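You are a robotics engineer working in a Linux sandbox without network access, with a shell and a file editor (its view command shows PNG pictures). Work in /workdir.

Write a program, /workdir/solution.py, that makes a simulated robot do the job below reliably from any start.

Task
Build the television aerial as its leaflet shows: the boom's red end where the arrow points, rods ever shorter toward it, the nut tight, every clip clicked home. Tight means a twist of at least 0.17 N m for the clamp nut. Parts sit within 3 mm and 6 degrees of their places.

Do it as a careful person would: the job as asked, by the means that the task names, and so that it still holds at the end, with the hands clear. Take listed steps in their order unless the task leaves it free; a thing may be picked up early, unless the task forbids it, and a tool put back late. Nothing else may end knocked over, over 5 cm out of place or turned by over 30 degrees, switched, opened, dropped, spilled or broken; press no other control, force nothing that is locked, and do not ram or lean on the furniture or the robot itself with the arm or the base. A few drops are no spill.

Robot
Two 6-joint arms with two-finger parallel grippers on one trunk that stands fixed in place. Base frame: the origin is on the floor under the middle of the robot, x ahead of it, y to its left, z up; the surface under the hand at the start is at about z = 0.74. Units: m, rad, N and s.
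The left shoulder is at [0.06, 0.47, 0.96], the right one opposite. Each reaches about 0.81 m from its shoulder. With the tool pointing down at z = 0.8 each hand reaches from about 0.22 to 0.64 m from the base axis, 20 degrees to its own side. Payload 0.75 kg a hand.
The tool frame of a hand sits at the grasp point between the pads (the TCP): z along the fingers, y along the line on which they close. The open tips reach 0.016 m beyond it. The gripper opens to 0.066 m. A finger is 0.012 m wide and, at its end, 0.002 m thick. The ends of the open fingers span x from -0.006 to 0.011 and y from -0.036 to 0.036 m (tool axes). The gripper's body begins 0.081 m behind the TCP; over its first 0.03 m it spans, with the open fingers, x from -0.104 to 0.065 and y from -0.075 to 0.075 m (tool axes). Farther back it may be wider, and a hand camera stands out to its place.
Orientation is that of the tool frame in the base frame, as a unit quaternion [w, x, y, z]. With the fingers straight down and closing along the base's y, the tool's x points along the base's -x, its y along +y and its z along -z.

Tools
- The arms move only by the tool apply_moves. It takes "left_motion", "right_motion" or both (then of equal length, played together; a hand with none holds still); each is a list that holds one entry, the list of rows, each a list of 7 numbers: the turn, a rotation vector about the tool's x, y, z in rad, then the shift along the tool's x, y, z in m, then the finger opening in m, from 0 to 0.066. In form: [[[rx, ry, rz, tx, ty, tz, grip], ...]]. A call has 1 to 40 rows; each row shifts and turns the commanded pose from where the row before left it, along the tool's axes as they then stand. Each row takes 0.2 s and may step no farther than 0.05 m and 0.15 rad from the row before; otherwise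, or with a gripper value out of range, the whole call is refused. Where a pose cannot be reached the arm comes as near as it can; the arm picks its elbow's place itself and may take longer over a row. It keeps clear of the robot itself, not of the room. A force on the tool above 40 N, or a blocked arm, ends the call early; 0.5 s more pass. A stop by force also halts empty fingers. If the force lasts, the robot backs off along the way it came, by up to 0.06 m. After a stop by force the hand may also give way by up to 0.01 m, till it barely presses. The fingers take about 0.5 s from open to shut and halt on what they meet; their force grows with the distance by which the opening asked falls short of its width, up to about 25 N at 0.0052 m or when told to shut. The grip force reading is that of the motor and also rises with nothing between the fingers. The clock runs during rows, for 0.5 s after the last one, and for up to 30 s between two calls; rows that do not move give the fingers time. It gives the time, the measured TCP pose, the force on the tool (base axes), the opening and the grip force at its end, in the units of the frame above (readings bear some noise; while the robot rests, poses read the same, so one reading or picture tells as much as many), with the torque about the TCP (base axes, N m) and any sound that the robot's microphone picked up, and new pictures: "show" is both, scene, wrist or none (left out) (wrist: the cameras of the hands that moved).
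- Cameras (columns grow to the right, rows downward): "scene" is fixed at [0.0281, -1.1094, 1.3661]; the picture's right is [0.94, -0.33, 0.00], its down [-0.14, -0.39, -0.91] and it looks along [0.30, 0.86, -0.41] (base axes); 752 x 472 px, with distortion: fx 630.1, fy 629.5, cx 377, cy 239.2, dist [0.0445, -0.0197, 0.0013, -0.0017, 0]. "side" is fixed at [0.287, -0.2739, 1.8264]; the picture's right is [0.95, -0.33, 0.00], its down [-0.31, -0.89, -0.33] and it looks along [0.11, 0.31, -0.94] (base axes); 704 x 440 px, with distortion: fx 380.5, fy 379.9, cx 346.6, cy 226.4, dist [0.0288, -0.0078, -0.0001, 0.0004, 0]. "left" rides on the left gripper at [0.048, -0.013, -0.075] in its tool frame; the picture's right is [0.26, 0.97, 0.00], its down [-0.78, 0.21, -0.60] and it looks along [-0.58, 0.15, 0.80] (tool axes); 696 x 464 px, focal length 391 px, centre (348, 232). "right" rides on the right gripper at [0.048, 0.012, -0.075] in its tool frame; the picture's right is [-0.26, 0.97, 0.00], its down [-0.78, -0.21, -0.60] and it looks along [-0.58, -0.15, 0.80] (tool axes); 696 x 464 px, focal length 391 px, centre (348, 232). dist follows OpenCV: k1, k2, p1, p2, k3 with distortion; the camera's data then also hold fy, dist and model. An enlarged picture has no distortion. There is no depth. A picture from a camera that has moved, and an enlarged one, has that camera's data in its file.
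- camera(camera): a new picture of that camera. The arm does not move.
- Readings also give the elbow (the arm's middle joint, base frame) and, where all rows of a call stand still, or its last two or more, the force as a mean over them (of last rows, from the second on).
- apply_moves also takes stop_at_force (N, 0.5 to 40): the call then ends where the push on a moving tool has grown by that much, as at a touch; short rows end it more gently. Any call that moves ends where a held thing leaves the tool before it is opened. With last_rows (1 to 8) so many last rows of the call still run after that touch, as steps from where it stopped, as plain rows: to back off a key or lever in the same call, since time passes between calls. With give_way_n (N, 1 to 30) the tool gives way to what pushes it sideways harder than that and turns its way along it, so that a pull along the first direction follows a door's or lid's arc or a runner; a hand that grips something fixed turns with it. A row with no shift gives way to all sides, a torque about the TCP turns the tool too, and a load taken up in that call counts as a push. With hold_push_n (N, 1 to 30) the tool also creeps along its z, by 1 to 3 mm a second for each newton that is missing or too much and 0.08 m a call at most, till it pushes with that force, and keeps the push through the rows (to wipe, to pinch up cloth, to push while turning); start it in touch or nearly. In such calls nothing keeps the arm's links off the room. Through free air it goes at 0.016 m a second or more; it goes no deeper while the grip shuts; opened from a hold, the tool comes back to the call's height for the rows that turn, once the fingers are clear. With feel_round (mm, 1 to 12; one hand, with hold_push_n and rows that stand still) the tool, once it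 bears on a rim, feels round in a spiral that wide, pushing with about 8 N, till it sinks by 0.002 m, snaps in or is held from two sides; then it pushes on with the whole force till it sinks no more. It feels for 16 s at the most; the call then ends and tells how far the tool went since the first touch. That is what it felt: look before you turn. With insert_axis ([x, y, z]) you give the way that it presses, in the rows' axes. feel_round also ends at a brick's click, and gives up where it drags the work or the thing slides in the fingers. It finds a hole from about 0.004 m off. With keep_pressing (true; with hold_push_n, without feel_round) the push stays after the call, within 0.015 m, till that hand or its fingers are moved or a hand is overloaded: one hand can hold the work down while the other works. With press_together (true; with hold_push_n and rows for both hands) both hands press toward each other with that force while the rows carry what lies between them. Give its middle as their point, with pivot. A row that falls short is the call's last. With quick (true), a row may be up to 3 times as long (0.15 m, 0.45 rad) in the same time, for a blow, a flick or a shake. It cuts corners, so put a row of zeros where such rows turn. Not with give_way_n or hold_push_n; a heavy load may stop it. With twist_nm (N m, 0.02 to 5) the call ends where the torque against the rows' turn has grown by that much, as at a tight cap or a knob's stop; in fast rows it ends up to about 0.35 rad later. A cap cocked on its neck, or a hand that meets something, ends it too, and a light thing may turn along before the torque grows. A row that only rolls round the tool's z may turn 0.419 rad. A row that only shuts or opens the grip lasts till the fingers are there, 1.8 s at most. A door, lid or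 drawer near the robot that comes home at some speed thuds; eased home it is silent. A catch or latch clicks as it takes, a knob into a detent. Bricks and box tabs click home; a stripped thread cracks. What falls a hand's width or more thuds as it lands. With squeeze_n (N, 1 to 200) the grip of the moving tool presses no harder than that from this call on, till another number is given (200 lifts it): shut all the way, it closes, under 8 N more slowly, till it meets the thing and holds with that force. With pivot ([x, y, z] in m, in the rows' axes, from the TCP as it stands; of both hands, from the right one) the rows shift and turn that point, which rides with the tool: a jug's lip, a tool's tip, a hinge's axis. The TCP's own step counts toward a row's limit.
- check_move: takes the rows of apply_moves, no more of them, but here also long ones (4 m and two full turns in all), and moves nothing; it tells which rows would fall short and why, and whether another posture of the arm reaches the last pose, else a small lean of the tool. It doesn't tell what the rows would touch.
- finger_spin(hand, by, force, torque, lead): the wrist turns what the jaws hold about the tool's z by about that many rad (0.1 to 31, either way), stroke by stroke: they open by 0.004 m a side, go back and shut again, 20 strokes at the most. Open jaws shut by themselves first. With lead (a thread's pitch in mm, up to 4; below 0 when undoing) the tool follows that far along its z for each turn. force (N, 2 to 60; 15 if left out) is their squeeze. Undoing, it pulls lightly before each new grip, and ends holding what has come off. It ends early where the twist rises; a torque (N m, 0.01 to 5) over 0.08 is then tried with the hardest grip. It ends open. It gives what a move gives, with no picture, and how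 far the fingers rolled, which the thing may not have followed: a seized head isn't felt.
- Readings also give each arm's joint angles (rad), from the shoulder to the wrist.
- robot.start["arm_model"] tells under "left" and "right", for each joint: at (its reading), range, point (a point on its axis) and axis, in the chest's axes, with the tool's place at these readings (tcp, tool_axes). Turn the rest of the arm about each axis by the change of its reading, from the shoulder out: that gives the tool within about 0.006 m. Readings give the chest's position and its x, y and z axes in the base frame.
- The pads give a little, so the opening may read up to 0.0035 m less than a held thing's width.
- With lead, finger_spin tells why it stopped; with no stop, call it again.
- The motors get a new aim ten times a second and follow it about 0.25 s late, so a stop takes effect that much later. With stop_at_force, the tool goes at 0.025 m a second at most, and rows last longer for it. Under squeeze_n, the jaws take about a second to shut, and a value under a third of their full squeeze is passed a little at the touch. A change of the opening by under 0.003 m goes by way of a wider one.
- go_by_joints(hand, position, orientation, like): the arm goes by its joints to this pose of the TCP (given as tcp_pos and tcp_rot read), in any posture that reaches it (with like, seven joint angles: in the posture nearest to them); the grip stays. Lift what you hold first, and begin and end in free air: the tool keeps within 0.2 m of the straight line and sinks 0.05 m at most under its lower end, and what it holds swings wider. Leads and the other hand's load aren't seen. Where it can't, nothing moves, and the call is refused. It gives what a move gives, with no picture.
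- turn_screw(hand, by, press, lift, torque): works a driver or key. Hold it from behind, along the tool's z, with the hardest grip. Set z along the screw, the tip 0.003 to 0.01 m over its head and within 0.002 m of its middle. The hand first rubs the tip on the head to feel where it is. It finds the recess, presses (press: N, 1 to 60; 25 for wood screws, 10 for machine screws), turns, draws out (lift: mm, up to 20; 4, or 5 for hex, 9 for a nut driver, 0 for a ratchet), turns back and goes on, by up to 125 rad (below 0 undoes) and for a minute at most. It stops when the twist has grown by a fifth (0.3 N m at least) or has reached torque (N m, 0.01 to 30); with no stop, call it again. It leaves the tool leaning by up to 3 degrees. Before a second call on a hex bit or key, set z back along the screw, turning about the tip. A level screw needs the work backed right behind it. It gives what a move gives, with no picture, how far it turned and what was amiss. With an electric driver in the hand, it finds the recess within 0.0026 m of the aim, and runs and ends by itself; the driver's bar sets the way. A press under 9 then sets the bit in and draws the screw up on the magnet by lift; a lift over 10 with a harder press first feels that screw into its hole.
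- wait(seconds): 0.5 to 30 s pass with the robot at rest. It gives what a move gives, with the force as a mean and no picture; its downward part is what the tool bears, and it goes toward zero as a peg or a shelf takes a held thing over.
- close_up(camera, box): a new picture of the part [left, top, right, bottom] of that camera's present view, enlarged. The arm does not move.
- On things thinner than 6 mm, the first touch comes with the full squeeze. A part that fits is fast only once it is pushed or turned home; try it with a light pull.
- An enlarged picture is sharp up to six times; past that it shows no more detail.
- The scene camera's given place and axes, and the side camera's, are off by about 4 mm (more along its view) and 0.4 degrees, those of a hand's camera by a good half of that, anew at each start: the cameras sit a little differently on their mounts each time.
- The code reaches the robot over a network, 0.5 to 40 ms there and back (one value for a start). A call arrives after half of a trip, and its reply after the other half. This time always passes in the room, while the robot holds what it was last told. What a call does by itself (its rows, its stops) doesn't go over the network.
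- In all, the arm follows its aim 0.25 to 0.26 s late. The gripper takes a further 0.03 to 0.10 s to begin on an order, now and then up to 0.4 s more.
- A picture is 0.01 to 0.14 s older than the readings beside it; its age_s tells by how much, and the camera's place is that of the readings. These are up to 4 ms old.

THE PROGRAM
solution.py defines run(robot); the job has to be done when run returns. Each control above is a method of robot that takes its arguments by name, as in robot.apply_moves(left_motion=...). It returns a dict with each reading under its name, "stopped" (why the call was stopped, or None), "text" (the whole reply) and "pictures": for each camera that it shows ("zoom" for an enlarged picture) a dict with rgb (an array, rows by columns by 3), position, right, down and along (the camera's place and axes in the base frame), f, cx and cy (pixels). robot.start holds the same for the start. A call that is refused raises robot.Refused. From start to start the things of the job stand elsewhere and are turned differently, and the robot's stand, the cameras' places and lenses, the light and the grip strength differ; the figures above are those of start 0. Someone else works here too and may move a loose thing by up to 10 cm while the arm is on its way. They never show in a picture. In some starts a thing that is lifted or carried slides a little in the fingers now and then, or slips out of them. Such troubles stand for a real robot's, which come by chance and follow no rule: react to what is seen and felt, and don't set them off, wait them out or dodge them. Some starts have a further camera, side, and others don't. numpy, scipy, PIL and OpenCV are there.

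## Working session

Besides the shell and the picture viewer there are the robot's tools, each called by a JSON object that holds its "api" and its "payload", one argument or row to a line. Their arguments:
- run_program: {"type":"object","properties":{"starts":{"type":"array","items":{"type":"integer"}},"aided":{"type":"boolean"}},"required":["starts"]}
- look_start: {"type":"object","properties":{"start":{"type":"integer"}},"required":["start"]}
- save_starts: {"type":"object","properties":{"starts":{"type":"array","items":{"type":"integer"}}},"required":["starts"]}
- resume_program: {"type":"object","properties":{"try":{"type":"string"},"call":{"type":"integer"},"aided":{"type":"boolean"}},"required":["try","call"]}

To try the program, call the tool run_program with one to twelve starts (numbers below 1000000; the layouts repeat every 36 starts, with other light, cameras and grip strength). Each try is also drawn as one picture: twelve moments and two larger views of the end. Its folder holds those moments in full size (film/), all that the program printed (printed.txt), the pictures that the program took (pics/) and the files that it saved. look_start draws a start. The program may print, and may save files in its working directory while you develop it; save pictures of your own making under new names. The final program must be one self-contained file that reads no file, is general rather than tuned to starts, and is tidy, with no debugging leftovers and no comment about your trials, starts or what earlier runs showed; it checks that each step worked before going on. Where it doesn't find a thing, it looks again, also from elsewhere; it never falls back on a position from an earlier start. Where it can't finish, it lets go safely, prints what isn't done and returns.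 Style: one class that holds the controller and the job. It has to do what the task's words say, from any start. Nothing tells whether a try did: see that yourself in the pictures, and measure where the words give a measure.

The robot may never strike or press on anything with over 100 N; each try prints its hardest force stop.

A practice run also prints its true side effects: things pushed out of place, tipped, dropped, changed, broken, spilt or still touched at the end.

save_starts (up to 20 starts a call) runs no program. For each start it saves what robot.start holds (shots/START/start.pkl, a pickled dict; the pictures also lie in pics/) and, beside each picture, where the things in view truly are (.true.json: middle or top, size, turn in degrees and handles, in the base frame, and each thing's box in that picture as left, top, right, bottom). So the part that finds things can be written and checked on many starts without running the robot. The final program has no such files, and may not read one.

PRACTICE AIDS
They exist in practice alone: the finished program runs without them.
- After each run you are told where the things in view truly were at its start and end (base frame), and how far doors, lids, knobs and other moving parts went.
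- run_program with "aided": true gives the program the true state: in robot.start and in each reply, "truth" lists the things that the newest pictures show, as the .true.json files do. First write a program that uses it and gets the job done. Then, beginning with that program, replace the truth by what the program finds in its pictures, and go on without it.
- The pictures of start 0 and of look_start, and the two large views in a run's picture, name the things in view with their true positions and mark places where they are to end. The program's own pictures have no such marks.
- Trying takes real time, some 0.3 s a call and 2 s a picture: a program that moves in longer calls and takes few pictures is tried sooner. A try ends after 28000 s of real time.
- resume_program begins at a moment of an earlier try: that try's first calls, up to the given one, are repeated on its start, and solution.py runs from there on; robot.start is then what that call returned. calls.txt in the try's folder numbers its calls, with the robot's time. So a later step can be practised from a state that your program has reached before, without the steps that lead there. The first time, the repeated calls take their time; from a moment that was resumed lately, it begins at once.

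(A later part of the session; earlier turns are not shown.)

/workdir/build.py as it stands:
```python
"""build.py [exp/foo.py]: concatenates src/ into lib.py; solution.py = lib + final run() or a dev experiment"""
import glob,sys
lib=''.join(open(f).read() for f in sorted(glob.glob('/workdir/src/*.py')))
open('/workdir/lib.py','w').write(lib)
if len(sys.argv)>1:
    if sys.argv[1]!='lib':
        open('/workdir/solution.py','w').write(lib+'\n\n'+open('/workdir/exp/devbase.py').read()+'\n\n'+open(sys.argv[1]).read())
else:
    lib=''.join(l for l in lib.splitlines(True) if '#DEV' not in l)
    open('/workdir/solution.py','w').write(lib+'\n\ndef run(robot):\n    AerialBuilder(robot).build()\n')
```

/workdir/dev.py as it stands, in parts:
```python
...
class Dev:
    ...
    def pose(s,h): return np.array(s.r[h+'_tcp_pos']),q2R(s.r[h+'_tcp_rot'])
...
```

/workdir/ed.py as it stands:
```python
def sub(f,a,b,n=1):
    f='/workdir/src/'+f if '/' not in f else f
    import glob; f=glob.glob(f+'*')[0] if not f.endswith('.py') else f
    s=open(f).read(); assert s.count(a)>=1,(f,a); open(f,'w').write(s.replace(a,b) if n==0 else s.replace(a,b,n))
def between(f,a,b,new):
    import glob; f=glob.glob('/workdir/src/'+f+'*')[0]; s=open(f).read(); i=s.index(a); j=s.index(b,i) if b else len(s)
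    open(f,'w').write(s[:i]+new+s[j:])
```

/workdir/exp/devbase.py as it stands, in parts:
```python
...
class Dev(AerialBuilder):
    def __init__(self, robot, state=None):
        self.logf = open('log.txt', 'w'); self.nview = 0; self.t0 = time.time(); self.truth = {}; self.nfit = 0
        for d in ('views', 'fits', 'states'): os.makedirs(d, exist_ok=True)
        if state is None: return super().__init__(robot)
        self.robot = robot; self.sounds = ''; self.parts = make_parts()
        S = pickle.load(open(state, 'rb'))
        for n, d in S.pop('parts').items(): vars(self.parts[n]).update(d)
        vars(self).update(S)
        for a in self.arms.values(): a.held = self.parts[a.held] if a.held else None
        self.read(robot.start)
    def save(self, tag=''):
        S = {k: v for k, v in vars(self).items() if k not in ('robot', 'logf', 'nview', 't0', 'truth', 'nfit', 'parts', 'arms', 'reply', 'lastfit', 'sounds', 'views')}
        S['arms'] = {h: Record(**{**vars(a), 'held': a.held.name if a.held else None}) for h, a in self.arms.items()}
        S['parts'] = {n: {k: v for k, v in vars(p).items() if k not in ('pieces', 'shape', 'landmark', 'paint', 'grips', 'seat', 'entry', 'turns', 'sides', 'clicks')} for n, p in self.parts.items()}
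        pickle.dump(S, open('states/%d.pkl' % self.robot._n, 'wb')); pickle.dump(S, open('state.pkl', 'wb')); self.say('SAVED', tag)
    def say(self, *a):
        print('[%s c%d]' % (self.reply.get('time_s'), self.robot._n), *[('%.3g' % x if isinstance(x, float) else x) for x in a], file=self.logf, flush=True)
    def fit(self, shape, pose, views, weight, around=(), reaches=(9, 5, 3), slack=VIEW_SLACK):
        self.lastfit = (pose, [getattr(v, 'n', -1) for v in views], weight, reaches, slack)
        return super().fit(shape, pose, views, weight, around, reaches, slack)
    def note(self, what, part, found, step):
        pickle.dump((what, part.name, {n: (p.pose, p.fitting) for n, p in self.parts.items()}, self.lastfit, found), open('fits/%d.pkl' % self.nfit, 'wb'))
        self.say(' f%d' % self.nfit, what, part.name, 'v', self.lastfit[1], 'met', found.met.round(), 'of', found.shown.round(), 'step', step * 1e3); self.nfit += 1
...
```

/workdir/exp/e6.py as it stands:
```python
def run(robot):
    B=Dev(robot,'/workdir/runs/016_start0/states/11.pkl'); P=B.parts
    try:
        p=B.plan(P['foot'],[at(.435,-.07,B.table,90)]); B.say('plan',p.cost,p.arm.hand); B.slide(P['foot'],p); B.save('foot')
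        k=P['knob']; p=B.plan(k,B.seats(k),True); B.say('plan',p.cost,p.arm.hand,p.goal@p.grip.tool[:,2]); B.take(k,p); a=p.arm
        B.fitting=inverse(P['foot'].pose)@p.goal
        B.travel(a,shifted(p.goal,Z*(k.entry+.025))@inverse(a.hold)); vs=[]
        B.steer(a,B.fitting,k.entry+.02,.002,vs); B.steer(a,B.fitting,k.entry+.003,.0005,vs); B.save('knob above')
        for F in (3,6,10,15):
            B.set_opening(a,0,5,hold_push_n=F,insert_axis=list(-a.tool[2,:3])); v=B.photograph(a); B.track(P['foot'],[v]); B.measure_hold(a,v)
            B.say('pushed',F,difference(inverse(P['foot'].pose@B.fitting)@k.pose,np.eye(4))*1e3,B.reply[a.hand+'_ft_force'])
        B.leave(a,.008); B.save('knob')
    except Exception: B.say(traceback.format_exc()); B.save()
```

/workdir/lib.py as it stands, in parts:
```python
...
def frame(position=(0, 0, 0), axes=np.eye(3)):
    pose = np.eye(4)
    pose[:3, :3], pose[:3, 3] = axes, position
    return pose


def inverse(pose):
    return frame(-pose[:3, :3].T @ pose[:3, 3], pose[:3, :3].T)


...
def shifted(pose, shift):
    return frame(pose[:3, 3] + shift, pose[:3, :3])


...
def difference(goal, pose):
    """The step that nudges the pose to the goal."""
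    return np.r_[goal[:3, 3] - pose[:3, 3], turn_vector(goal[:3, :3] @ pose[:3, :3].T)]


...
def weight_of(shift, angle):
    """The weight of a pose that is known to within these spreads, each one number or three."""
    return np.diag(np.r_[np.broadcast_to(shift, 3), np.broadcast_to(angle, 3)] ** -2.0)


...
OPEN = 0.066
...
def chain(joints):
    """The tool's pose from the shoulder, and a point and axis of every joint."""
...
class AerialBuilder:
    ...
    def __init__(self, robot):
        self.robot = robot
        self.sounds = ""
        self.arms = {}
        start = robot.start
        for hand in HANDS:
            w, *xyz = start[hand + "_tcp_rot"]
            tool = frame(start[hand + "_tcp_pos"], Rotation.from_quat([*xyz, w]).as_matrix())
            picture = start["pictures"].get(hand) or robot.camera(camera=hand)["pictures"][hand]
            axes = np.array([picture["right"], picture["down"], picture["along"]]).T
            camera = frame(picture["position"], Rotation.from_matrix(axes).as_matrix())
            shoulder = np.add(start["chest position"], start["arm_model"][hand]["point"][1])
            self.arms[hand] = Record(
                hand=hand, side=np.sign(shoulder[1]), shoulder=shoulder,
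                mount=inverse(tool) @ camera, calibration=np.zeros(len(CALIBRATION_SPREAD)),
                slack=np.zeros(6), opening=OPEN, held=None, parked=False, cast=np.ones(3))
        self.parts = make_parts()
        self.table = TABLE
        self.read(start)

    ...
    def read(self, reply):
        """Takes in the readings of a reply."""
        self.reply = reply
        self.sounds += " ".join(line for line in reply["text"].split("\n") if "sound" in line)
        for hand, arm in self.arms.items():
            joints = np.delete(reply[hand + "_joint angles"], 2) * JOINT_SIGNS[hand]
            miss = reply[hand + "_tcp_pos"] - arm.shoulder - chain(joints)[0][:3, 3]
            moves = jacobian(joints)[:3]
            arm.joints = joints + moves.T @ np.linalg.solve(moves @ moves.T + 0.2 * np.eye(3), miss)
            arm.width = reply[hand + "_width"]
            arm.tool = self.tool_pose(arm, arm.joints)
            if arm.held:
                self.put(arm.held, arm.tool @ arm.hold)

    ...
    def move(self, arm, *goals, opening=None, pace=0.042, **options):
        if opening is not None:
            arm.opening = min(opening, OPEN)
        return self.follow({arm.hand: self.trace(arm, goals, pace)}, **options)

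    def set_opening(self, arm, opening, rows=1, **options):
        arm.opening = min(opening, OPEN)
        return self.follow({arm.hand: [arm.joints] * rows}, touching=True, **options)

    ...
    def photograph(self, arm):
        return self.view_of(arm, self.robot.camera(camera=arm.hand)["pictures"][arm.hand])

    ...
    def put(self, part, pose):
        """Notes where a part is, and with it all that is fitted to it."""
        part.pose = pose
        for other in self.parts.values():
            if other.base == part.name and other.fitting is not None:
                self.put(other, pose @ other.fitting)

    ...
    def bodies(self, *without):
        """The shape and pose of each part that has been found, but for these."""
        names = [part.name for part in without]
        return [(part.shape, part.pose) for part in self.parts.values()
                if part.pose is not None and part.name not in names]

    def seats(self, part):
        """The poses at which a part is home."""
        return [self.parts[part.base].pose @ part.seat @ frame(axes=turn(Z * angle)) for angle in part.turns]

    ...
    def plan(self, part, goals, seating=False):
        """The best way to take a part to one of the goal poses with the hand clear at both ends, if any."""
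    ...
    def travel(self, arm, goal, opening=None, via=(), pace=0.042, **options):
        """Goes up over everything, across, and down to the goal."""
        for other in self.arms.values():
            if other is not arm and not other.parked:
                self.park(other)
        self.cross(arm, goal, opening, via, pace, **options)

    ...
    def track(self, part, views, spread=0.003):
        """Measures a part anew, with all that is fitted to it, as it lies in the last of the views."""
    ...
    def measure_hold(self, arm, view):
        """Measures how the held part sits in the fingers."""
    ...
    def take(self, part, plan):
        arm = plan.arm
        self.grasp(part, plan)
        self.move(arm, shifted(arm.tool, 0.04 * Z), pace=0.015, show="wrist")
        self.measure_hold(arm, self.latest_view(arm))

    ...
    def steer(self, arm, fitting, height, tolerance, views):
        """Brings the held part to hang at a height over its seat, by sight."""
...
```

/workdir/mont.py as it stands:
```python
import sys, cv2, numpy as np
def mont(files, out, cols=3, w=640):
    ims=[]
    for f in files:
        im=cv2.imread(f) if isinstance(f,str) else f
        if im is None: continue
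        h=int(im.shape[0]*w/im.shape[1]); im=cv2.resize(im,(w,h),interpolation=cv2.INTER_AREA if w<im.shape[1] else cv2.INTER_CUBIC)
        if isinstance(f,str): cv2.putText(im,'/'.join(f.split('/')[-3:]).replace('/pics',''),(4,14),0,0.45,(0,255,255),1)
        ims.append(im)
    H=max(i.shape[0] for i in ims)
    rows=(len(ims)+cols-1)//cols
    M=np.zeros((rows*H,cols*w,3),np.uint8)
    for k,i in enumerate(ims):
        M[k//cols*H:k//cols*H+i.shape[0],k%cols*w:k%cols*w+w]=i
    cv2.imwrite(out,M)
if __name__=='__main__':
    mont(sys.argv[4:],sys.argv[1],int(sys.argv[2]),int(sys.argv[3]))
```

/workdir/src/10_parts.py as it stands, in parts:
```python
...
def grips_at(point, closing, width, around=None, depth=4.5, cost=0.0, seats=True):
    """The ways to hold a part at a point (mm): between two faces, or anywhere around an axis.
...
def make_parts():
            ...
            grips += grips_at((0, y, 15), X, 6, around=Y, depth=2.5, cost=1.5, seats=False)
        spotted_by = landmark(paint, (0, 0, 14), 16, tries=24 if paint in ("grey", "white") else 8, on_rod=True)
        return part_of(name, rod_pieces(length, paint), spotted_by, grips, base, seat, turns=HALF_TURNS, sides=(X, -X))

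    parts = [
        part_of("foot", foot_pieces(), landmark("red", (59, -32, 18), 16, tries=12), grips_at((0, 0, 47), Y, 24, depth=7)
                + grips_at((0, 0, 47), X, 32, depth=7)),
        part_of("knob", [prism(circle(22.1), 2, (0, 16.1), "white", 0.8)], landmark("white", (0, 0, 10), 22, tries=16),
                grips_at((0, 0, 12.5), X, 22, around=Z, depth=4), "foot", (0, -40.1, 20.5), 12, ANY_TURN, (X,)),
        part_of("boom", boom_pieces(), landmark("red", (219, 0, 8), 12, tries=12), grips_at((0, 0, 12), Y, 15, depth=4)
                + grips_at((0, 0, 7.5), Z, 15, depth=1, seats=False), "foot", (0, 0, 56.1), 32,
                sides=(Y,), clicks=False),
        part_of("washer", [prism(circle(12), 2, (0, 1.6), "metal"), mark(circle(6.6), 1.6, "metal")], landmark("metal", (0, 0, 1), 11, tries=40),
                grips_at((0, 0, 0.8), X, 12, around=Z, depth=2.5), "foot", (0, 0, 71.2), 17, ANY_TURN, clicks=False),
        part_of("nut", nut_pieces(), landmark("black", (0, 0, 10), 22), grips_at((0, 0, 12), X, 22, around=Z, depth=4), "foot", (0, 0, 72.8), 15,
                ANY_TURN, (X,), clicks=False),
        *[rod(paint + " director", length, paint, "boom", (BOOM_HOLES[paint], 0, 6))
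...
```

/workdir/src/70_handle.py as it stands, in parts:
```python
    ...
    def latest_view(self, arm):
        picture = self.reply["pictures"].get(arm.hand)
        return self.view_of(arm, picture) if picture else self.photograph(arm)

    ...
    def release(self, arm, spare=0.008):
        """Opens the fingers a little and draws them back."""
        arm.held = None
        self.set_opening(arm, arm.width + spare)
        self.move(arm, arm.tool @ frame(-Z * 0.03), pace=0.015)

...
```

```bash
cd /workdir && sed -i "s#runs/016_start0/states/11.pkl#runs/014_start0/states/22.pkl#" exp/e6.py && python3 build.py exp/e6.py && cat exp/e6.py | head -3
```

```text
def run(robot):
    B=Dev(robot,'/workdir/runs/014_start0/states/22.pkl'); P=B.parts
    try:
```

{"api": "resume_program", "payload": {
  "try": "014_start0",
  "call": 21
}}

```text
start 0: the program ran to its end; ended at 110 s after 34 calls; force stops 0; side effects: none; picture: runs/019_start0/film.png
truly, at the start (base frame, m): aerial foot middle [0.565, 0.042, 0.784], turned 86.0 degrees; aerial boom middle [0.315, 0.055, 0.763], turned -88.0 degrees; washer middle [0.335, -0.278, 0.757], turned -90.0 degrees; balun board middle [0.313, -0.242, 0.756], turned -56.0 degrees; clamp nut middle [0.491, -0.288, 0.756], turned 9.0 degrees; gain knob middle [0.298, -0.356, 0.756], turned 52.0 degrees; brown director middle [0.512, 0.383, 0.758], turned 14.0 degrees; red director middle [0.377, 0.239, 0.75], turned 0.0 degrees; orange director middle [0.712, 0.349, 0.75], turned 117.0 degrees; yellow director middle [0.336, 0.475, 0.758], turned 174.0 degrees; green director middle [0.454, 0.423, 0.758], turned 10.0 degrees; blue director middle [0.676, 0.458, 0.75], turned 78.0 degrees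; purple director middle [0.378, 0.398, 0.758], turned 0.0 degrees; grey director middle [0.585, 0.237, 0.75], turned -8.0 degrees; folded dipole middle [0.581, -0.12, 0.75], turned 85.0 degrees; dipole cover middle [0.368, -0.367, 0.758], turned -60.0 degrees
truly, at the end (base frame, m): aerial foot middle [0.426, -0.075, 0.784], turned 90.0 degrees; aerial boom middle [0.315, 0.055, 0.763], turned -88.0 degrees; washer middle [0.335, -0.278, 0.757], turned -90.0 degrees; balun board middle [0.313, -0.242, 0.756], turned -56.0 degrees; clamp nut middle [0.491, -0.288, 0.756], turned 9.0 degrees; gain knob middle [0.506, -0.042, 0.751], turned -45.0 degrees; brown director middle [0.512, 0.383, 0.758], turned 14.0 degrees; red director middle [0.377, 0.239, 0.75], turned 0.0 degrees; orange director middle [0.712, 0.349, 0.75], turned 117.0 degrees; yellow director middle [0.336, 0.475, 0.758], turned 174.0 degrees; green director middle [0.454, 0.423, 0.758], turned 10.0 degrees; blue director middle [0.676, 0.458, 0.75], turned 78.0 degrees; purple director middle [0.378, 0.398, 0.758], turned 0.0 degrees; grey director middle [0.585, 0.237, 0.75], turned -8.0 degrees; folded dipole middle [0.578, -0.124, 0.75], turned 114.0 degrees; dipole cover middle [0.368, -0.367, 0.758], turned -60.0 degrees
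```

```bash
cd /workdir && cut -c1-260 runs/019_start0/log.txt; tail -22 runs/019_start0/readings.txt | cut -c1-200
```

```text
[48.2 c1] plan 9.13 left
[61.0 c3]  f0 track foot v [0] met [415.] of [629.] step [ 0.6 -0.9 -0.8 -2.3  2.2 -4.7]
[62.4 c4]  f1 track foot v [0, 1] met [419. 540.] of [631. 773.] step [-0.5 -0.1  1.4 -2.2 -2.4 -0.4]
[63.6 c5]    settle [-0.5  0.3 -0.5] [ 2.1 -4.1  0.5]
[64.7 c6] gripped foot 31.7 32 24.8
[64.7 c6]    off [-1.2  0.1 -0.3 -2.1  4.2  2.5]
[70.1 c7] slid [-10.7 -12.1  -0.4  -6.1  -0.8 -33.2]
[72.4 c8] slid [ 2.1  5.8 -0.5 -5.5  0.8 15.9]
[74.2 c9]    ROBOT ['left hand out of reach, approached as far as the arm can: row 1 (row 1: the arm is stretched; short by 0.0 m and 0.052 rad)']
[76.3 c11]  f2 track foot v [2] met [286.] of [442.] step [ 0.5 -0.4 -1.4 -5.6 -2.2 16.4]
[76.3 c11] SAVED foot
[76.3 c11] plan 0.901 right [ 0.1 -0.  -1.   0. ]
[86.9 c13]  f3 track knob v [3] met [59.] of [73.] step [ 0.1 -0.5 -0.7  0.4 -1.1 -8.9]
[88.3 c14]  f4 track knob v [3, 4] met [59. 77.] of [ 73. 100.] step [ -0.9  -0.7  -1.    2.4  -2.7 -26.1]
[89.7 c15]    settle [-1.2  0.  -0.2] [-1.   1.6 -1.5]
[90.6 c16]    settle [0.4 0.4 0.5] [-3.5 -3.3 -2.5]
[91.7 c17] gripped knob 20.9 22 25.1
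[91.7 c17]    off [  2.5   1.6  -0.7 -10.3   7.4   1.1]
[93.0 c18]  f5 hold knob v [5] met [66.] of [123.] step [-1.  -0.2 -0.3 -0.1 28.2 -0.3]
[97.6 c19]    settle [ 0.4  1.8 -1.4] [ 4.7 -9.9  2.7]
[97.6 c20]  f6 track foot v [6] met [252.] of [461.] step [-1.3 -1.2  1.2 -3.9 -1.8  4. ]
[97.6 c20]  f7 hold knob v [6] met [100.] of [122.] step [  0.2   0.   -0.3   9.1 -32.3  -0.8]
[97.6 c20] steer knob 0.032 [  1.1   0.4  -0.4  15.8 -16.5   7.3]
[97.6 c20]    settle [ -0.7   0.8 -17.4] [ 9.9 20.6  7.2]
[98.7 c21]    settle [0.  0.7 1. ] [-2.7 -2.8  6. ]
[99.6 c22]    settle [-0.4  0.1  2.6] [-1.6 -3.1 -1.2]
[100.3 c23]    settle [ 0.1 -0.   1.2] [-1.2 -1.  -0.4]
[100.3 c24]  f8 track foot v [6, 7] met [242. 349.] of [410. 594.] step [-0.2  0.6  1.5  6.2  4.1  0.9]
[100.3 c24]  f9 hold knob v [7] met [100.] of [122.] step [ 0.1 -0.  -0.2  4.4  2.6 -0.4]
[100.3 c24] steer knob 0.015 [ 0.3 -0.3  2.3 -2.9 -9.   0.6]
[100.3 c24] SAVED knob above
[101.9 c26]  f10 track foot v [8] met [336.] of [592.] step [ 0.1 -0.8 -1.  -3.  -0.8  1.6]
[101.9 c26]  f11 hold knob v [8] met [101.] of [122.] step [ 0.  -0.  -0.   1.2  1.8  0.2]
[101.9 c26] pushed 3 [ 1.2 -1.  12.1 -6.   2.5  0.8] [8.8, 7.4, 0.0]
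[103.5 c28]  f12 track foot v [9] met [340.] of [603.] step [ 0.5  0.3 -0.1  2.8  2.  -1.4]
[103.5 c28]  f13 hold knob v [9] met [101.] of [126.] step [  2.4  -0.1  -1.    4.2 174.8  -1.9]
[103.5 c28] pushed 6 [  1.3  -1.   11.4 143.6 -52.3   8.5] [6.4, 3.2, 9.5]
[105.1 c30]  f14 track foot v [10] met [280.] of [559.] step [  0.2  -0.1  -0.6  -7.5 -11.7  -1.6]
[105.1 c30]  f15 hold knob v [10] met [104.] of [129.] step [  2.7  -0.2  -1.6   9.5 217.4  -4.8]
[105.1 c30] pushed 10 [   1.3   -1.2   11.6  346.2 -128.8   21.2] [4.0, -0.1, 11.8]
[106.7 c32]  f16 track foot v [11] met [271.] of [522.] step [-0.9 -0.3 -0.2  6.4 12.8  2.6]
[106.7 c32]  f17 hold knob v [11] met [37.] of [130.] step [ 3.1 -0.2 -1.1  2.  67.6 -1.5]
[106.7 c32] pushed 15 [   0.2   -3.5    4.7  384.3 -141.5   21. ] [5.0, -2.4, 8.5]
[109.7 c35]  f18 track knob v [12] met [9.] of [77.] step [ -4.4   7.   -0.2   6.4   4.6 -11.9]
[109.7 c35] Traceback (most recent call last):
  File "solution.py", line 1334, in run
    B.leave(a,.008); B.save('knob')
    ~~~~~~~^^^^^^^^
  File "solution.py", line 1252, in leave
    self.track(part, [self.latest_view(arm)], 0.005)
    ~~~~~~~~~~^^^^^^^^^^^^^^^^^^^^^^^^^^^^^^^^^^^^^^
  File "solution.py", line 1194, in track
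    raise RuntimeError(f"the {part.name} is not where it was")
RuntimeError: the knob is not where it was

[109.7 c35] SAVED 
c7 70.1 l [438.  -57.9 793.1] F [-5.6 27.8  1.9] T [-46.   3. -11.] q [-66.1  66.1  41.6  47.8  64.1  90.4] w 32.0 24
c8 72.4 l [425.2 -75.8 793.3] F [-2.7 26.   4.2] T [-4.  0. 15.] q [-67.7  67.9  37.8  47.1  64.5  92.8] w 32.0 25
c9 74.2 l [425.5 -75.9 793.4] F [-2.2  8.2  1.3] T [-13.  12. -10.] q [-67.7  68.   37.7  47.2  64.6  92.8] w 43.9 0
c10 75.3 l [388.3 -90.9 816.9] F [  8.4 -25.3  -8. ] T [-25.  11. -27.] q [-71.7  65.5  38.4  47.4  68.3  90.8] w 43.9 0
c11 76.3 l [357.9 -90.4 843.9] F [  7.8 -25.   -5.8] T [-21.   3. -26.] q [-74.5  59.7  44.7  47.5  70.   88.6] w 65.9 0
c12 82.6 l [ 297.1  497.9 1022.6] F [ 0.9 -0.5 -7.1] T [ 10. -31.  -3.] q [  6.5 -22.4 119.4   0.3  84.6   4.4] w 65.9 0
c14 88.3 r [ 305.4 -356.3  796.7] F [2.1 2.1 5.4] T [-14.  32.  -6.] q [ 26.8  11.6 133.8  -3.1  42.9 143.3] w 40.0 0
c15 89.7 r [ 305.4 -359.8  772.4] F [2.7 2.7 5.7] T [-10.  30.  -8.] q [ 26.1  15.8 134.8  -4.   37.3 145.2] w 40.0 0
c16 90.6 r [ 303.9 -360.2  771.8] F [0.4 1.7 2.5] T [  8. -22.   2.] q [ 26.   15.8 135.   -3.6  37.2 144.7] w 40.0 0
c17 91.7 r [ 302.  -361.5  771.9] F [-2.3 -0.4  6. ] T [-4.  2. -1.] q [ 26.   15.8 135.   -3.6  37.8 144.8] w 20.9 25
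c18 93.0 r [ 301.2 -362.3  811.9] F [-2.2 -0.1 -8. ] T [ 12. -32.   4.] q [ 26.    8.4 134.1  -2.4  46.5 143.2] w 20.9 25
c19 97.6 r [475.6 -77.5 818.3] F [3.1 3.1 4.3] T [-17.  29.  -3.] q [44.1 48.7 59.9 -3.1 67.5 46.7] w 20.9 25
c21 98.7 r [475.5 -77.6 799.9] F [-6.5 -4.4  3. ] T [-26.  17.  -1.] q [43.6 50.5 60.  -1.5 65.9 45.7] w 20.9 25
c22 99.6 r [475.9 -77.  798.3] F [-14.  -12.5   0.5] T [ 16. -25.   3.] q [43.6 50.8 59.7 -1.5 65.9 45.3] w 20.9 25
c23 100.3 r [475.4 -76.9 799.7] F [10.8 10.1 -5.6] T [ 24. -24.   4.] q [43.7 50.6 59.9 -1.6 65.9 45.5] w 20.9 25
c25 101.9 r [476.  -75.7 798.2] F [8.8 7.4 0. ] T [-24.  30.  -2.] q [43.7 50.5 60.4 -1.7 64.8 45.5] w 20.9 25
c27 103.5 r [478.7 -75.5 796.9] F [6.4 3.2 9.5] T [-36.  49.   2.] q [43.6 50.4 60.9 -2.  63.5 45.5] w 20.9 25
c29 105.1 r [481.4 -75.2 795.9] F [ 4.  -0.1 11.8] T [-36.  44.   2.] q [43.5 50.4 61.2 -2.3 62.4 45.5] w 20.9 26
c31 106.7 r [486.2 -75.7 787.9] F [ 5.  -2.4  8.5] T [-28.  36.   1.] q [43.2 51.2 61.4 -2.7 60.5 45.6] w 20.9 25
c33 107.7 r [478.8 -71.8 779.2] F [ 0.9 -1.7  5.3] T [-15.   1.   4.] q [43.8 52.1 61.4 -2.  60.5 45.9] w 28.8 0
c34 108.8 r [462.  -70.6 785. ] F [14.4 12.  -5.3] T [ 20. -28.   8.] q [44.9 50.7 62.7 -1.2 62.9 46.1] w 28.8 0
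c35 109.7 r [452.8 -71.2 822.2] F [ 8.7  7.8 -4.8] T [ 23. -21.   0.] q [45.4 46.1 63.9 -0.6 66.6 46.2] w 65.9 0
```

```bash
cd /workdir && python3 off.py 019 z8 z9 z11 z13 z15 v11 && cat runs/019_start0/calls.txt | tail -16
```

```text
40 97.6 s camera
41 98.7 s apply_moves
42 99.6 s apply_moves
43 100.3 s apply_moves
44 100.3 s camera
45 101.9 s apply_moves
46 101.9 s camera
47 103.5 s apply_moves
48 103.5 s camera
49 105.1 s apply_moves
50 105.1 s camera
51 106.7 s apply_moves
52 106.7 s camera
53 107.7 s apply_moves
54 108.8 s apply_moves
55 109.7 s apply_moves
```

View /workdir/tmp/m.png

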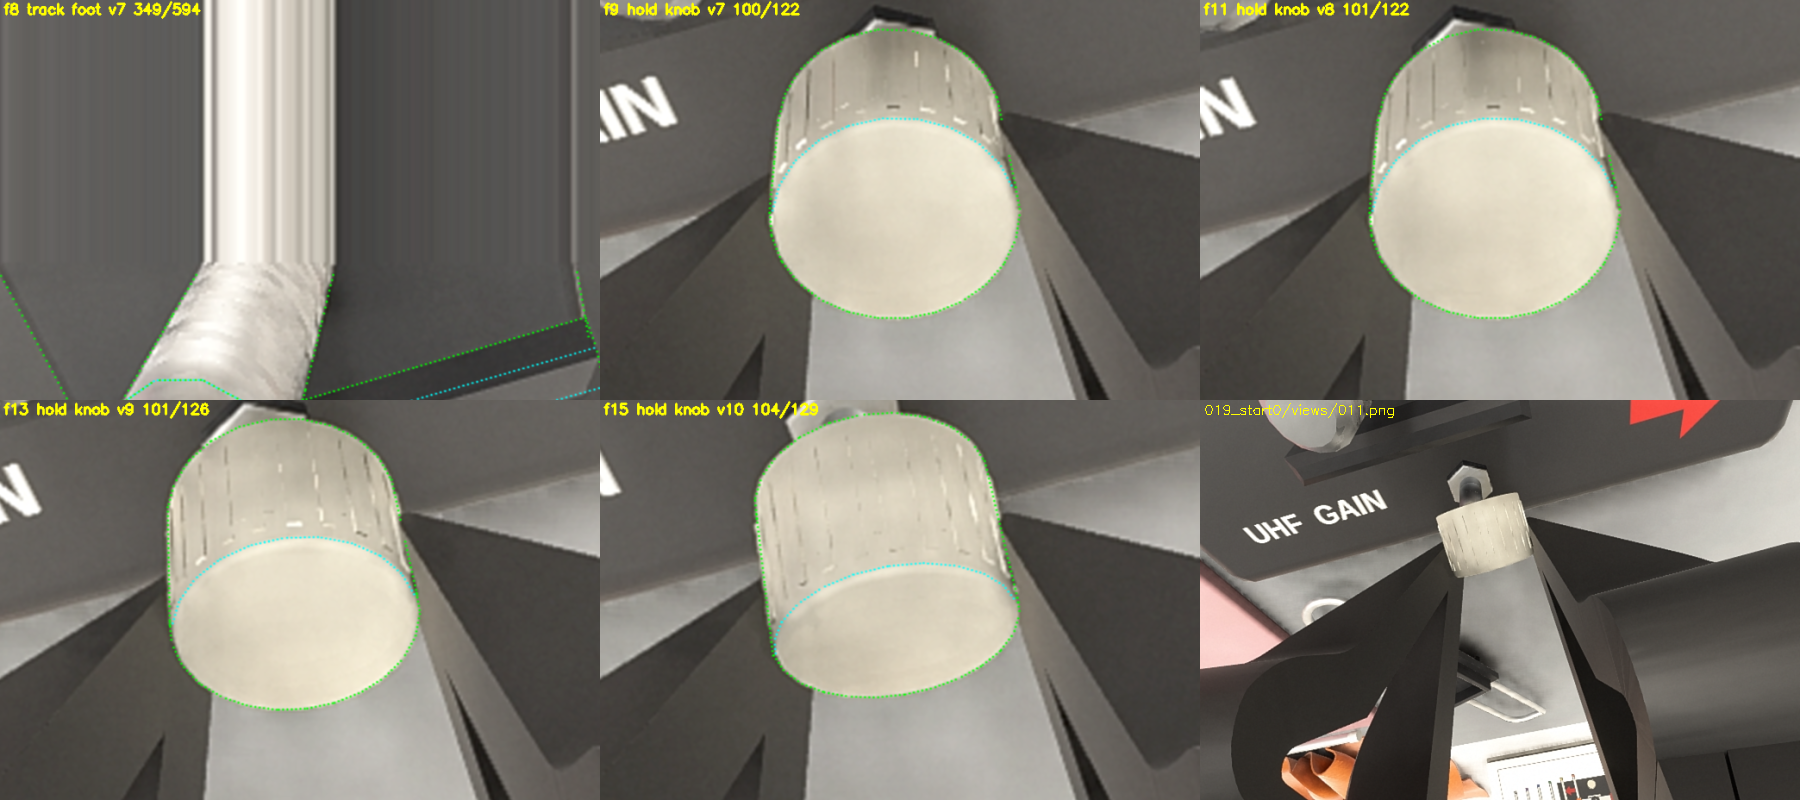

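```bash
cd /workdir && python3 - <<'E'
from ed import *
sub('10','grips_at((0, 0, 12.5), X, 22, around=Z, depth=4), "foot", (0, -40.1, 20.5)','grips_at((0, 0, 7), X, 22, around=Z, depth=4), "foot", (0, -40.1, 20.5)')
E
cat > exp/e8.py <<'E'
def run(robot):
    B=Dev(robot,'/workdir/runs/019_start0/states/11.pkl'); P=B.parts
    try:
        k=P['knob']; p=B.plan(k,B.seats(k),True); B.say('plan',p.cost,p.arm.hand,p.goal@p.grip.tool[:,2]); B.take(k,p); a=p.arm
        B.fitting=inverse(P['foot'].pose)@p.goal
        B.travel(a,shifted(p.goal,Z*(k.entry+.025))@inverse(a.hold)); vs=[]
        B.steer(a,B.fitting,k.entry+.02,.002,vs); B.steer(a,B.fitting,k.entry+.002,.0005,vs); B.save('knob above')
        for F in (12,):
            B.set_opening(a,0,5,hold_push_n=F,feel_round=3,insert_axis=list(-a.tool[2,:3])); v=B.photograph(a); B.track(P['foot'],[v]); B.measure_hold(a,v)
            B.say('pushed',F,difference(inverse(P['foot'].pose@B.fitting)@k.pose,np.eye(4))*1e3,B.reply[a.hand+'_ft_force'])
        B.save('pushed')
    except Exception: B.say(traceback.format_exc()); B.save()
E
python3 build.py exp/e8.py
```

```text
(no output)
```

{"api": "resume_program", "payload": {
  "try": "019_start0",
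  "call": 31
}}

```text
start 0: the program ran to its end; ended at 104 s after 16 calls; force stops 0; side effects: aerial knob is still touched; picture: runs/020_start0/film.png
truly, at the start (base frame, m): aerial foot middle [0.565, 0.042, 0.784], turned 86.0 degrees; aerial boom middle [0.315, 0.055, 0.763], turned -88.0 degrees; washer middle [0.335, -0.278, 0.757], turned -90.0 degrees; balun board middle [0.313, -0.242, 0.756], turned -56.0 degrees; clamp nut middle [0.491, -0.288, 0.756], turned 9.0 degrees; gain knob middle [0.298, -0.356, 0.756], turned 52.0 degrees; brown director middle [0.512, 0.383, 0.758], turned 14.0 degrees; red director middle [0.377, 0.239, 0.75], turned 0.0 degrees; orange director middle [0.712, 0.349, 0.75], turned 117.0 degrees; yellow director middle [0.336, 0.475, 0.758], turned 174.0 degrees; green director middle [0.454, 0.423, 0.758], turned 10.0 degrees; blue director middle [0.676, 0.458, 0.75], turned 78.0 degrees; purple director middle [0.378, 0.398, 0.758], turned 0.0 degrees; grey director middle [0.585, 0.237, 0.75], turned -8.0 degrees; folded dipole middle [0.581, -0.12, 0.75], turned 85.0 degrees; dipole cover middle [0.368, -0.367, 0.758], turned -60.0 degrees
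truly, at the end (base frame, m): aerial foot middle [0.426, -0.075, 0.784], turned 90.0 degrees; aerial boom middle [0.315, 0.055, 0.763], turned -88.0 degrees; washer middle [0.335, -0.278, 0.757], turned -90.0 degrees; balun board middle [0.313, -0.242, 0.756], turned -56.0 degrees; clamp nut middle [0.491, -0.288, 0.756], turned 9.0 degrees; gain knob middle [0.466, -0.075, 0.773], turned 161.0 degrees; brown director middle [0.512, 0.383, 0.758], turned 14.0 degrees; red director middle [0.377, 0.239, 0.75], turned 0.0 degrees; orange director middle [0.712, 0.349, 0.75], turned 117.0 degrees; yellow director middle [0.336, 0.475, 0.758], turned 174.0 degrees; green director middle [0.454, 0.423, 0.758], turned 10.0 degrees; blue director middle [0.676, 0.458, 0.75], turned 78.0 degrees; purple director middle [0.378, 0.398, 0.758], turned 0.0 degrees; grey director middle [0.585, 0.237, 0.75], turned -8.0 degrees; folded dipole middle [0.578, -0.124, 0.75], turned 114.0 degrees; dipole cover middle [0.368, -0.367, 0.758], turned -60.0 degrees
```

```bash
cd /workdir && cut -c1-360 runs/020_start0/log.txt | tail -22; tail -4 runs/020_start0/readings.txt | cut -c1-200
```

```text
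[97.4 c8]    settle [ 0.5  3.  -2.9] [-0.4 -8.4  3.8]
[98.1 c9]    settle [-1.7  0.8  0.6] [ 1.  -1.2  1.8]
[98.1 c10]  f3 track foot v [3] met [300.] of [542.] step [-1.  -0.5  1.8 -5.1 -6.2  3.5]
[98.1 c10]  f4 hold knob v [3] met [99.] of [121.] step [  0.3   0.1  -0.5  -0.4 -13.2   0.1]
[98.1 c10] steer knob 0.032 [1.4 2.3 2.2 7.  2.3 5.3]
[98.1 c10]    settle [-2.7  0.6  2.2] [-4.6  5.8  5.2]
[99.1 c11]    settle [ 0.7 -0.2 -0.9] [-1.3 -1.6  3.9]
[99.1 c12]  f5 track foot v [4] met [328.] of [574.] step [-0.4 -0.1  0.7  1.5  1.3 -1.4]
[99.1 c12]  f6 hold knob v [4] met [98.] of [121.] step [ 0.1  0.  -0.1 -0.   0.4 -0.4]
[99.1 c12] steer knob 0.032 [-0.6 -0.3 -0.3 -0.7 -0.   2.1]
[99.1 c12]    settle [  0.6  -0.6 -18.3] [ 0.3 -0.7  2.1]
[100.1 c13]    settle [ 0.6 -0.7 -0.3] [ 0.4  1.6 -4.9]
[101.0 c14]    settle [-0.1  0.2  1.2] [ 0.6  1.  -1.1]
[101.0 c15]  f7 track foot v [4, 5] met [309. 380.] of [526. 640.] step [-0.3 -0.4 -0.4  7.6 12.4  2.9]
[101.0 c15]  f8 hold knob v [5] met [100.] of [120.] step [-0.   0.  -0.   0.3  0.3  0.1]
[101.0 c15] steer knob 0.014 [ -0.3   0.1   0.3   9.3 -12.5   1.9]
[101.0 c15] SAVED knob above
[103.6 c16]    ROBOT ['the right tool went since the first touch: [-0.0003, -0.0003, -0.0008]', 'heard: snap', 'stopped in row 5 (right hand): it sank and bears again, or is held from two sides; the commanded pose is now the measured one']
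[103.6 c17]  f9 track foot v [6] met [393.] of [740.] step [ 0.4 -0.2 -0.7  2.3 -1.7  5.1]
[103.6 c17]  f10 hold knob v [6] met [63.] of [80.] step [-0.2 -0.1  0.1  0.6 -3.5 -0.5]
[103.6 c17] pushed 12 [ 0.1  0.6  1.8 -9.5 16.6 -2.4] [-0.2, -0.7, 3.1]
[103.6 c17] SAVED pushed
c11 99.1 r [473.5 -75.7 813.2] F [ 8.   7.2 -4.3] T [-12.  19.  -4.] q [44.4 49.6 59.1 -3.  68.1 46.7] w 19.8 25
c13 100.1 r [473.4 -75.6 795.2] F [1.6 2.  4.3] T [-17.  32.  -3.] q [44.4 51.1 59.9 -3.2 65.7 46.7] w 19.8 25
c14 101.0 r [474.1 -76.5 793.7] F [-2.9 -1.9  3. ] T [2. 9. 0.] q [44.3 51.2 59.9 -3.2 65.6 46.8] w 19.8 25
c16 103.6 r [473.7 -76.7 781.2] F [-0.2 -0.7  3.1] T [ 19. -24.  12.] q [44.3 52.3 60.4 -3.3 64.1 46.8] w 19.8 25
```

```bash
cd /workdir
python3 - <<'E'
from ed import *
sub('30_class','self.sounds = ""','self.heard = ""')
sub('40','self.sounds += " ".join(line for line in reply["text"].split("\\n") if "sound" in line)','self.heard += " ".join(line for line in reply["text"].split("\\n") if line.startswith("heard"))')
sub('/workdir/exp/devbase.py',"self.sounds = ''","self.heard = ''")
open('/workdir/src/70_handle.py','a').write('''
    def press(self, arm, force):
        """Pushes the held part down, feeling for the way in."""
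        down = -chain(arm.joints)[0][2, :3]
        self.set_opening(arm, 0, 5, hold_push_n=force, feel_round=3, insert_axis=down.tolist())

    def offer(self, part, plan):
        """Takes a part and holds it just over its seat."""
        arm, views = plan.arm, []
        fitting = inverse(self.parts[part.base].pose) @ plan.goal
        self.take(part, plan)
        self.travel(arm, shifted(plan.goal, Z * (part.entry + 0.02)) @ inverse(arm.hold))
        self.steer(arm, fitting, part.entry + 0.02, 0.002, views)
        self.steer(arm, fitting, part.entry + 0.002, 0.0005, views)
        return fitting
''')
open('/workdir/exp/devbase.py','a').write('''
def gauge(B, k, a, fitting, tag):
    v = B.photograph(a); B.track(B.parts['foot' if k.base == 'foot' else 'boom'], [v]); B.measure_hold(a, v)
    B.say(tag, k.name, difference(inverse(B.parts[k.base].pose @ fitting) @ k.pose, np.eye(4)) * 1e3, B.reply[a.hand + '_ft_force'])
def let_go(B, k, a, fitting):
    B.release(a); k.fitting = fitting; B.put(B.parts[k.base], B.parts[k.base].pose)
    B.move(a, a.tool @ frame(-Z * .04), opening=OPEN, show='wrist'); v = B.latest_view(a); B.track(B.parts['foot'], [v])
    f = B.fit(k.shape, k.pose, [v], weight_of(.002, .03), B.bodies(k)); B.note('check', k, f, difference(f.pose, k.pose)); B.save(k.name)
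''')
E
cat > exp/e8.py <<'E'
def run(robot):
    B=Dev(robot,'/workdir/runs/020_start0/states/17.pkl'); P=B.parts; B.say(list(robot.start))
    try:
        let_go(B,P['knob'],B.arms['right'],B.fitting)
        for n in ('boom','washer'):
            k=P[n]; p=B.plan(k,B.seats(k),True); B.say('plan',n,p.cost,p.arm.hand,(p.goal@p.grip.tool)[:3,2]); a=p.arm
            B.fitting=B.offer(k,p); B.save(n+' above'); B.press(a,8); gauge(B,k,a,B.fitting,'pushed'); let_go(B,k,a,B.fitting)
    except Exception: B.say(traceback.format_exc()); B.save()
E
python3 build.py exp/e8.py; tail -2 runs/020_start0/calls.txt; ls runs/020_start0/states
```

```text
46 103.6 s apply_moves
47 103.6 s camera
15.pkl
17.pkl
```

{"api": "resume_program", "payload": {
  "try": "020_start0",
  "call": 47
}}

```text
start 0: the program ran to its end; ended at 146 s after 24 calls; force stops 0; side effects: aerial right is still touched; picture: runs/021_start0/film.png
truly, at the start (base frame, m): aerial foot middle [0.565, 0.042, 0.784], turned 86.0 degrees; aerial boom middle [0.315, 0.055, 0.763], turned -88.0 degrees; washer middle [0.335, -0.278, 0.757], turned -90.0 degrees; balun board middle [0.313, -0.242, 0.756], turned -56.0 degrees; clamp nut middle [0.491, -0.288, 0.756], turned 9.0 degrees; gain knob middle [0.298, -0.356, 0.756], turned 52.0 degrees; brown director middle [0.512, 0.383, 0.758], turned 14.0 degrees; red director middle [0.377, 0.239, 0.75], turned 0.0 degrees; orange director middle [0.712, 0.349, 0.75], turned 117.0 degrees; yellow director middle [0.336, 0.475, 0.758], turned 174.0 degrees; green director middle [0.454, 0.423, 0.758], turned 10.0 degrees; blue director middle [0.676, 0.458, 0.75], turned 78.0 degrees; purple director middle [0.378, 0.398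, 0.758], turned 0.0 degrees; grey director middle [0.585, 0.237, 0.75], turned -8.0 degrees; folded dipole middle [0.581, -0.12, 0.75], turned 85.0 degrees; dipole cover middle [0.368, -0.367, 0.758], turned -60.0 degrees
truly, at the end (base frame, m): aerial foot middle [0.426, -0.075, 0.784], turned 90.0 degrees; aerial boom middle [0.426, -0.073, 0.807], turned 90.0 degrees; washer middle [0.335, -0.278, 0.757], turned -90.0 degrees; balun board middle [0.313, -0.242, 0.756], turned -56.0 degrees; clamp nut middle [0.491, -0.288, 0.756], turned 9.0 degrees; gain knob middle [0.466, -0.075, 0.773], turned 161.0 degrees; brown director middle [0.512, 0.383, 0.758], turned 14.0 degrees; red director middle [0.377, 0.239, 0.75], turned 0.0 degrees; orange director middle [0.712, 0.349, 0.75], turned 117.0 degrees; yellow director middle [0.336, 0.475, 0.758], turned 174.0 degrees; green director middle [0.454, 0.423, 0.758], turned 10.0 degrees; blue director middle [0.676, 0.458, 0.75], turned 78.0 degrees; purple director middle [0.378, 0.398, 0.758], turned 0.0 degrees; grey director middle [0.585, 0.237, 0.75], turned -8.0 degrees; folded dipole middle [0.578, -0.124, 0.75], turned 114.0 degrees; dipole cover middle [0.368, -0.367, 0.758], turned -60.0 degrees
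```

```bash
cd /workdir && grep -v settle runs/021_start0/log.txt | cut -c1-300 | tail -50
```

```text
[103.6 c1]    ROBOT ['taken']
[103.6 c1] ['stopped', 'text', 'time_s', 'left_tcp_pos', 'left_tcp_rot', 'left_ft_force', 'left_wrist_torque', 'left_width', 'left_finger_force', 'left_joint angles', 'left_elbow', 'right_tcp_pos', 'right_tcp_rot', 'right_ft_force', 'right_wrist_torque', 'right_width', 'right_finger_force', 'right_j
[107.4 c4]  f0 track foot v [0] met [319.] of [486.] step [-0.4  0.3  0.7 -6.8 -2.1 -7.3]
[107.4 c4]  f1 check knob v [0] met [70.] of [79.] step [-0.2  0.1  1.   9.5  4.6  3.9]
[107.4 c4] SAVED knob
[107.4 c4] plan boom 3.8 right [-0. -0. -1.]
[111.0 c5]  f2 track boom v [1] met [353.] of [398.] step [-1.1 -1.  -1.   5.1 14.2  2.8]
[112.4 c6]  f3 track boom v [1, 2] met [355. 369.] of [399. 438.] step [-0.1 -0.2  0.4  0.2 10.1 -1.4]
[114.9 c8] gripped boom 14.8 15 25
[114.9 c8]    off [ 0.6  0.2 -2.6 -1.5  3.6  3.2]
[116.2 c9]  f4 hold boom v [3] met [328.] of [404.] step [-0.5 -0.1  0.2 -9.  -0.9  1.9]
[122.2 c11]  f5 track foot v [4] met [179.] of [274.] step [ 0.6  0.3 -0.8  0.1  3.   0.7]
[122.2 c11]  f6 hold boom v [4] met [272.] of [403.] step [ 0.1  0.1 -0.2 -2.1  1.6  0.2]
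[122.2 c11] steer boom 0.052 [ 1.1 -0.5 -0.5  3.7 -2.5  7.2]
[125.8 c16]  f7 track foot v [4, 5] met [185. 214.] of [318. 301.] step [ 0.1  0.   0.3  0.4 -1.4 -0.3]
[125.8 c16]  f8 hold boom v [5] met [280.] of [405.] step [ 0.   0.  -0.1 -1.   0.7 -0. ]
[125.8 c16] steer boom 0.034 [ 0.2  0.3  1.8 -1.9  0.2 -0.3]
[125.8 c16] SAVED boom above
[134.8 c17]    ROBOT ['the right tool went since the first touch: [-0.0026, -0.0021, -0.0244]', 'stopped in row 5 (right hand): it sank and bears again, or is held from two sides; the commanded pose is now the measured one']
[134.8 c18]  f9 track foot v [6] met [247.] of [403.] step [-0.4 -0.3  0.  -2.  -1.3 -1. ]
[134.8 c18]  f10 hold boom v [6] met [282.] of [380.] step [ 0.2 -0.  -0.2  4.   6.7  0.9]
[134.8 c18] pushed boom [-1.3  0.7  4.3 -2.9  6.3  3.4] [3.2, 3.8, 2.2]
[137.9 c21]  f11 track foot v [7] met [591.] of [875.] step [ 0.6  0.3  0.1  5.7 -1.8  6.8]
[137.9 c21]  f12 check boom v [7] met [318.] of [403.] step [  0.2  -0.8   1.5  -6.8 -42.9  -2. ]
[137.9 c21] SAVED boom
[137.9 c21] plan washer 2.73 right [ 0.  0. -1.]
[142.1 c22]  f13 track washer v [8] met [43.] of [52.] step [ 0.4 -0.4  0.2  0.  -0.   0.1]
[143.5 c23]  f14 track washer v [8, 9] met [43. 53.] of [52. 71.] step [-0.5 -0.2  0.2  0.1 -0.2  1.5]
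[146.0 c25] gripped washer 15.1 12 25
[146.0 c25] Traceback (most recent call last):
  File "solution.py", line 1352, in run
    B.fitting=B.offer(k,p); B.save(n+' above'); B.press(a,8); gauge(B,k,a,B.fitting,'pushed'); let_go(B,k,a,B.fitting)
              ~~~~~~~^^^^^
  File "solution.py", line 1289, in offer
    self.take(part, plan)
    ~~~~~~~~~^^^^^^^^^^^^
  File "solution.py", line 1230, in take
    self.grasp(part, plan)
    ~~~~~~~~~~^^^^^^^^^^^^
  File "solution.py", line 1222, in grasp
    raise RuntimeError(f"the fingers did not close on the {part.name}")
RuntimeError: the fingers did not close on the washer

[146.0 c25] SAVED 
```

```bash
cd /workdir && python3 off.py 021 f0 f10 f11 z14 && tail -3 runs/021_start0/readings.txt | cut -c1-150; grep -n "stopped'" runs/021_start0/log.txt | cut -c280-600
```

```text
c23 143.5 r [ 346.  -278.7  795.3] F [2.6 2.1 5.2] T [-16.  34.  -5.] q [ 32.2  18.3 121.9   4.2  41.9   1.7] w 29.9 0
c24 144.9 r [ 344.7 -278.8  770.5] F [3.  1.5 4.9] T [-20.  27.   8.] q [ 32.2  22.2 122.3   4.5  37.8   1.7] w 29.9 0
c25 146.0 r [ 345.  -278.8  770.2] F [4.  1.3 9.8] T [-11.  34. -45.] q [ 32.2  22.2 122.4   4.4  37.6   3.7] w 15.1 25
finger_force', 'right_joint angles', 'right_elbow', 'chest position', 'chest axes', 'taken', 'pictures', 'arm_model']
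```

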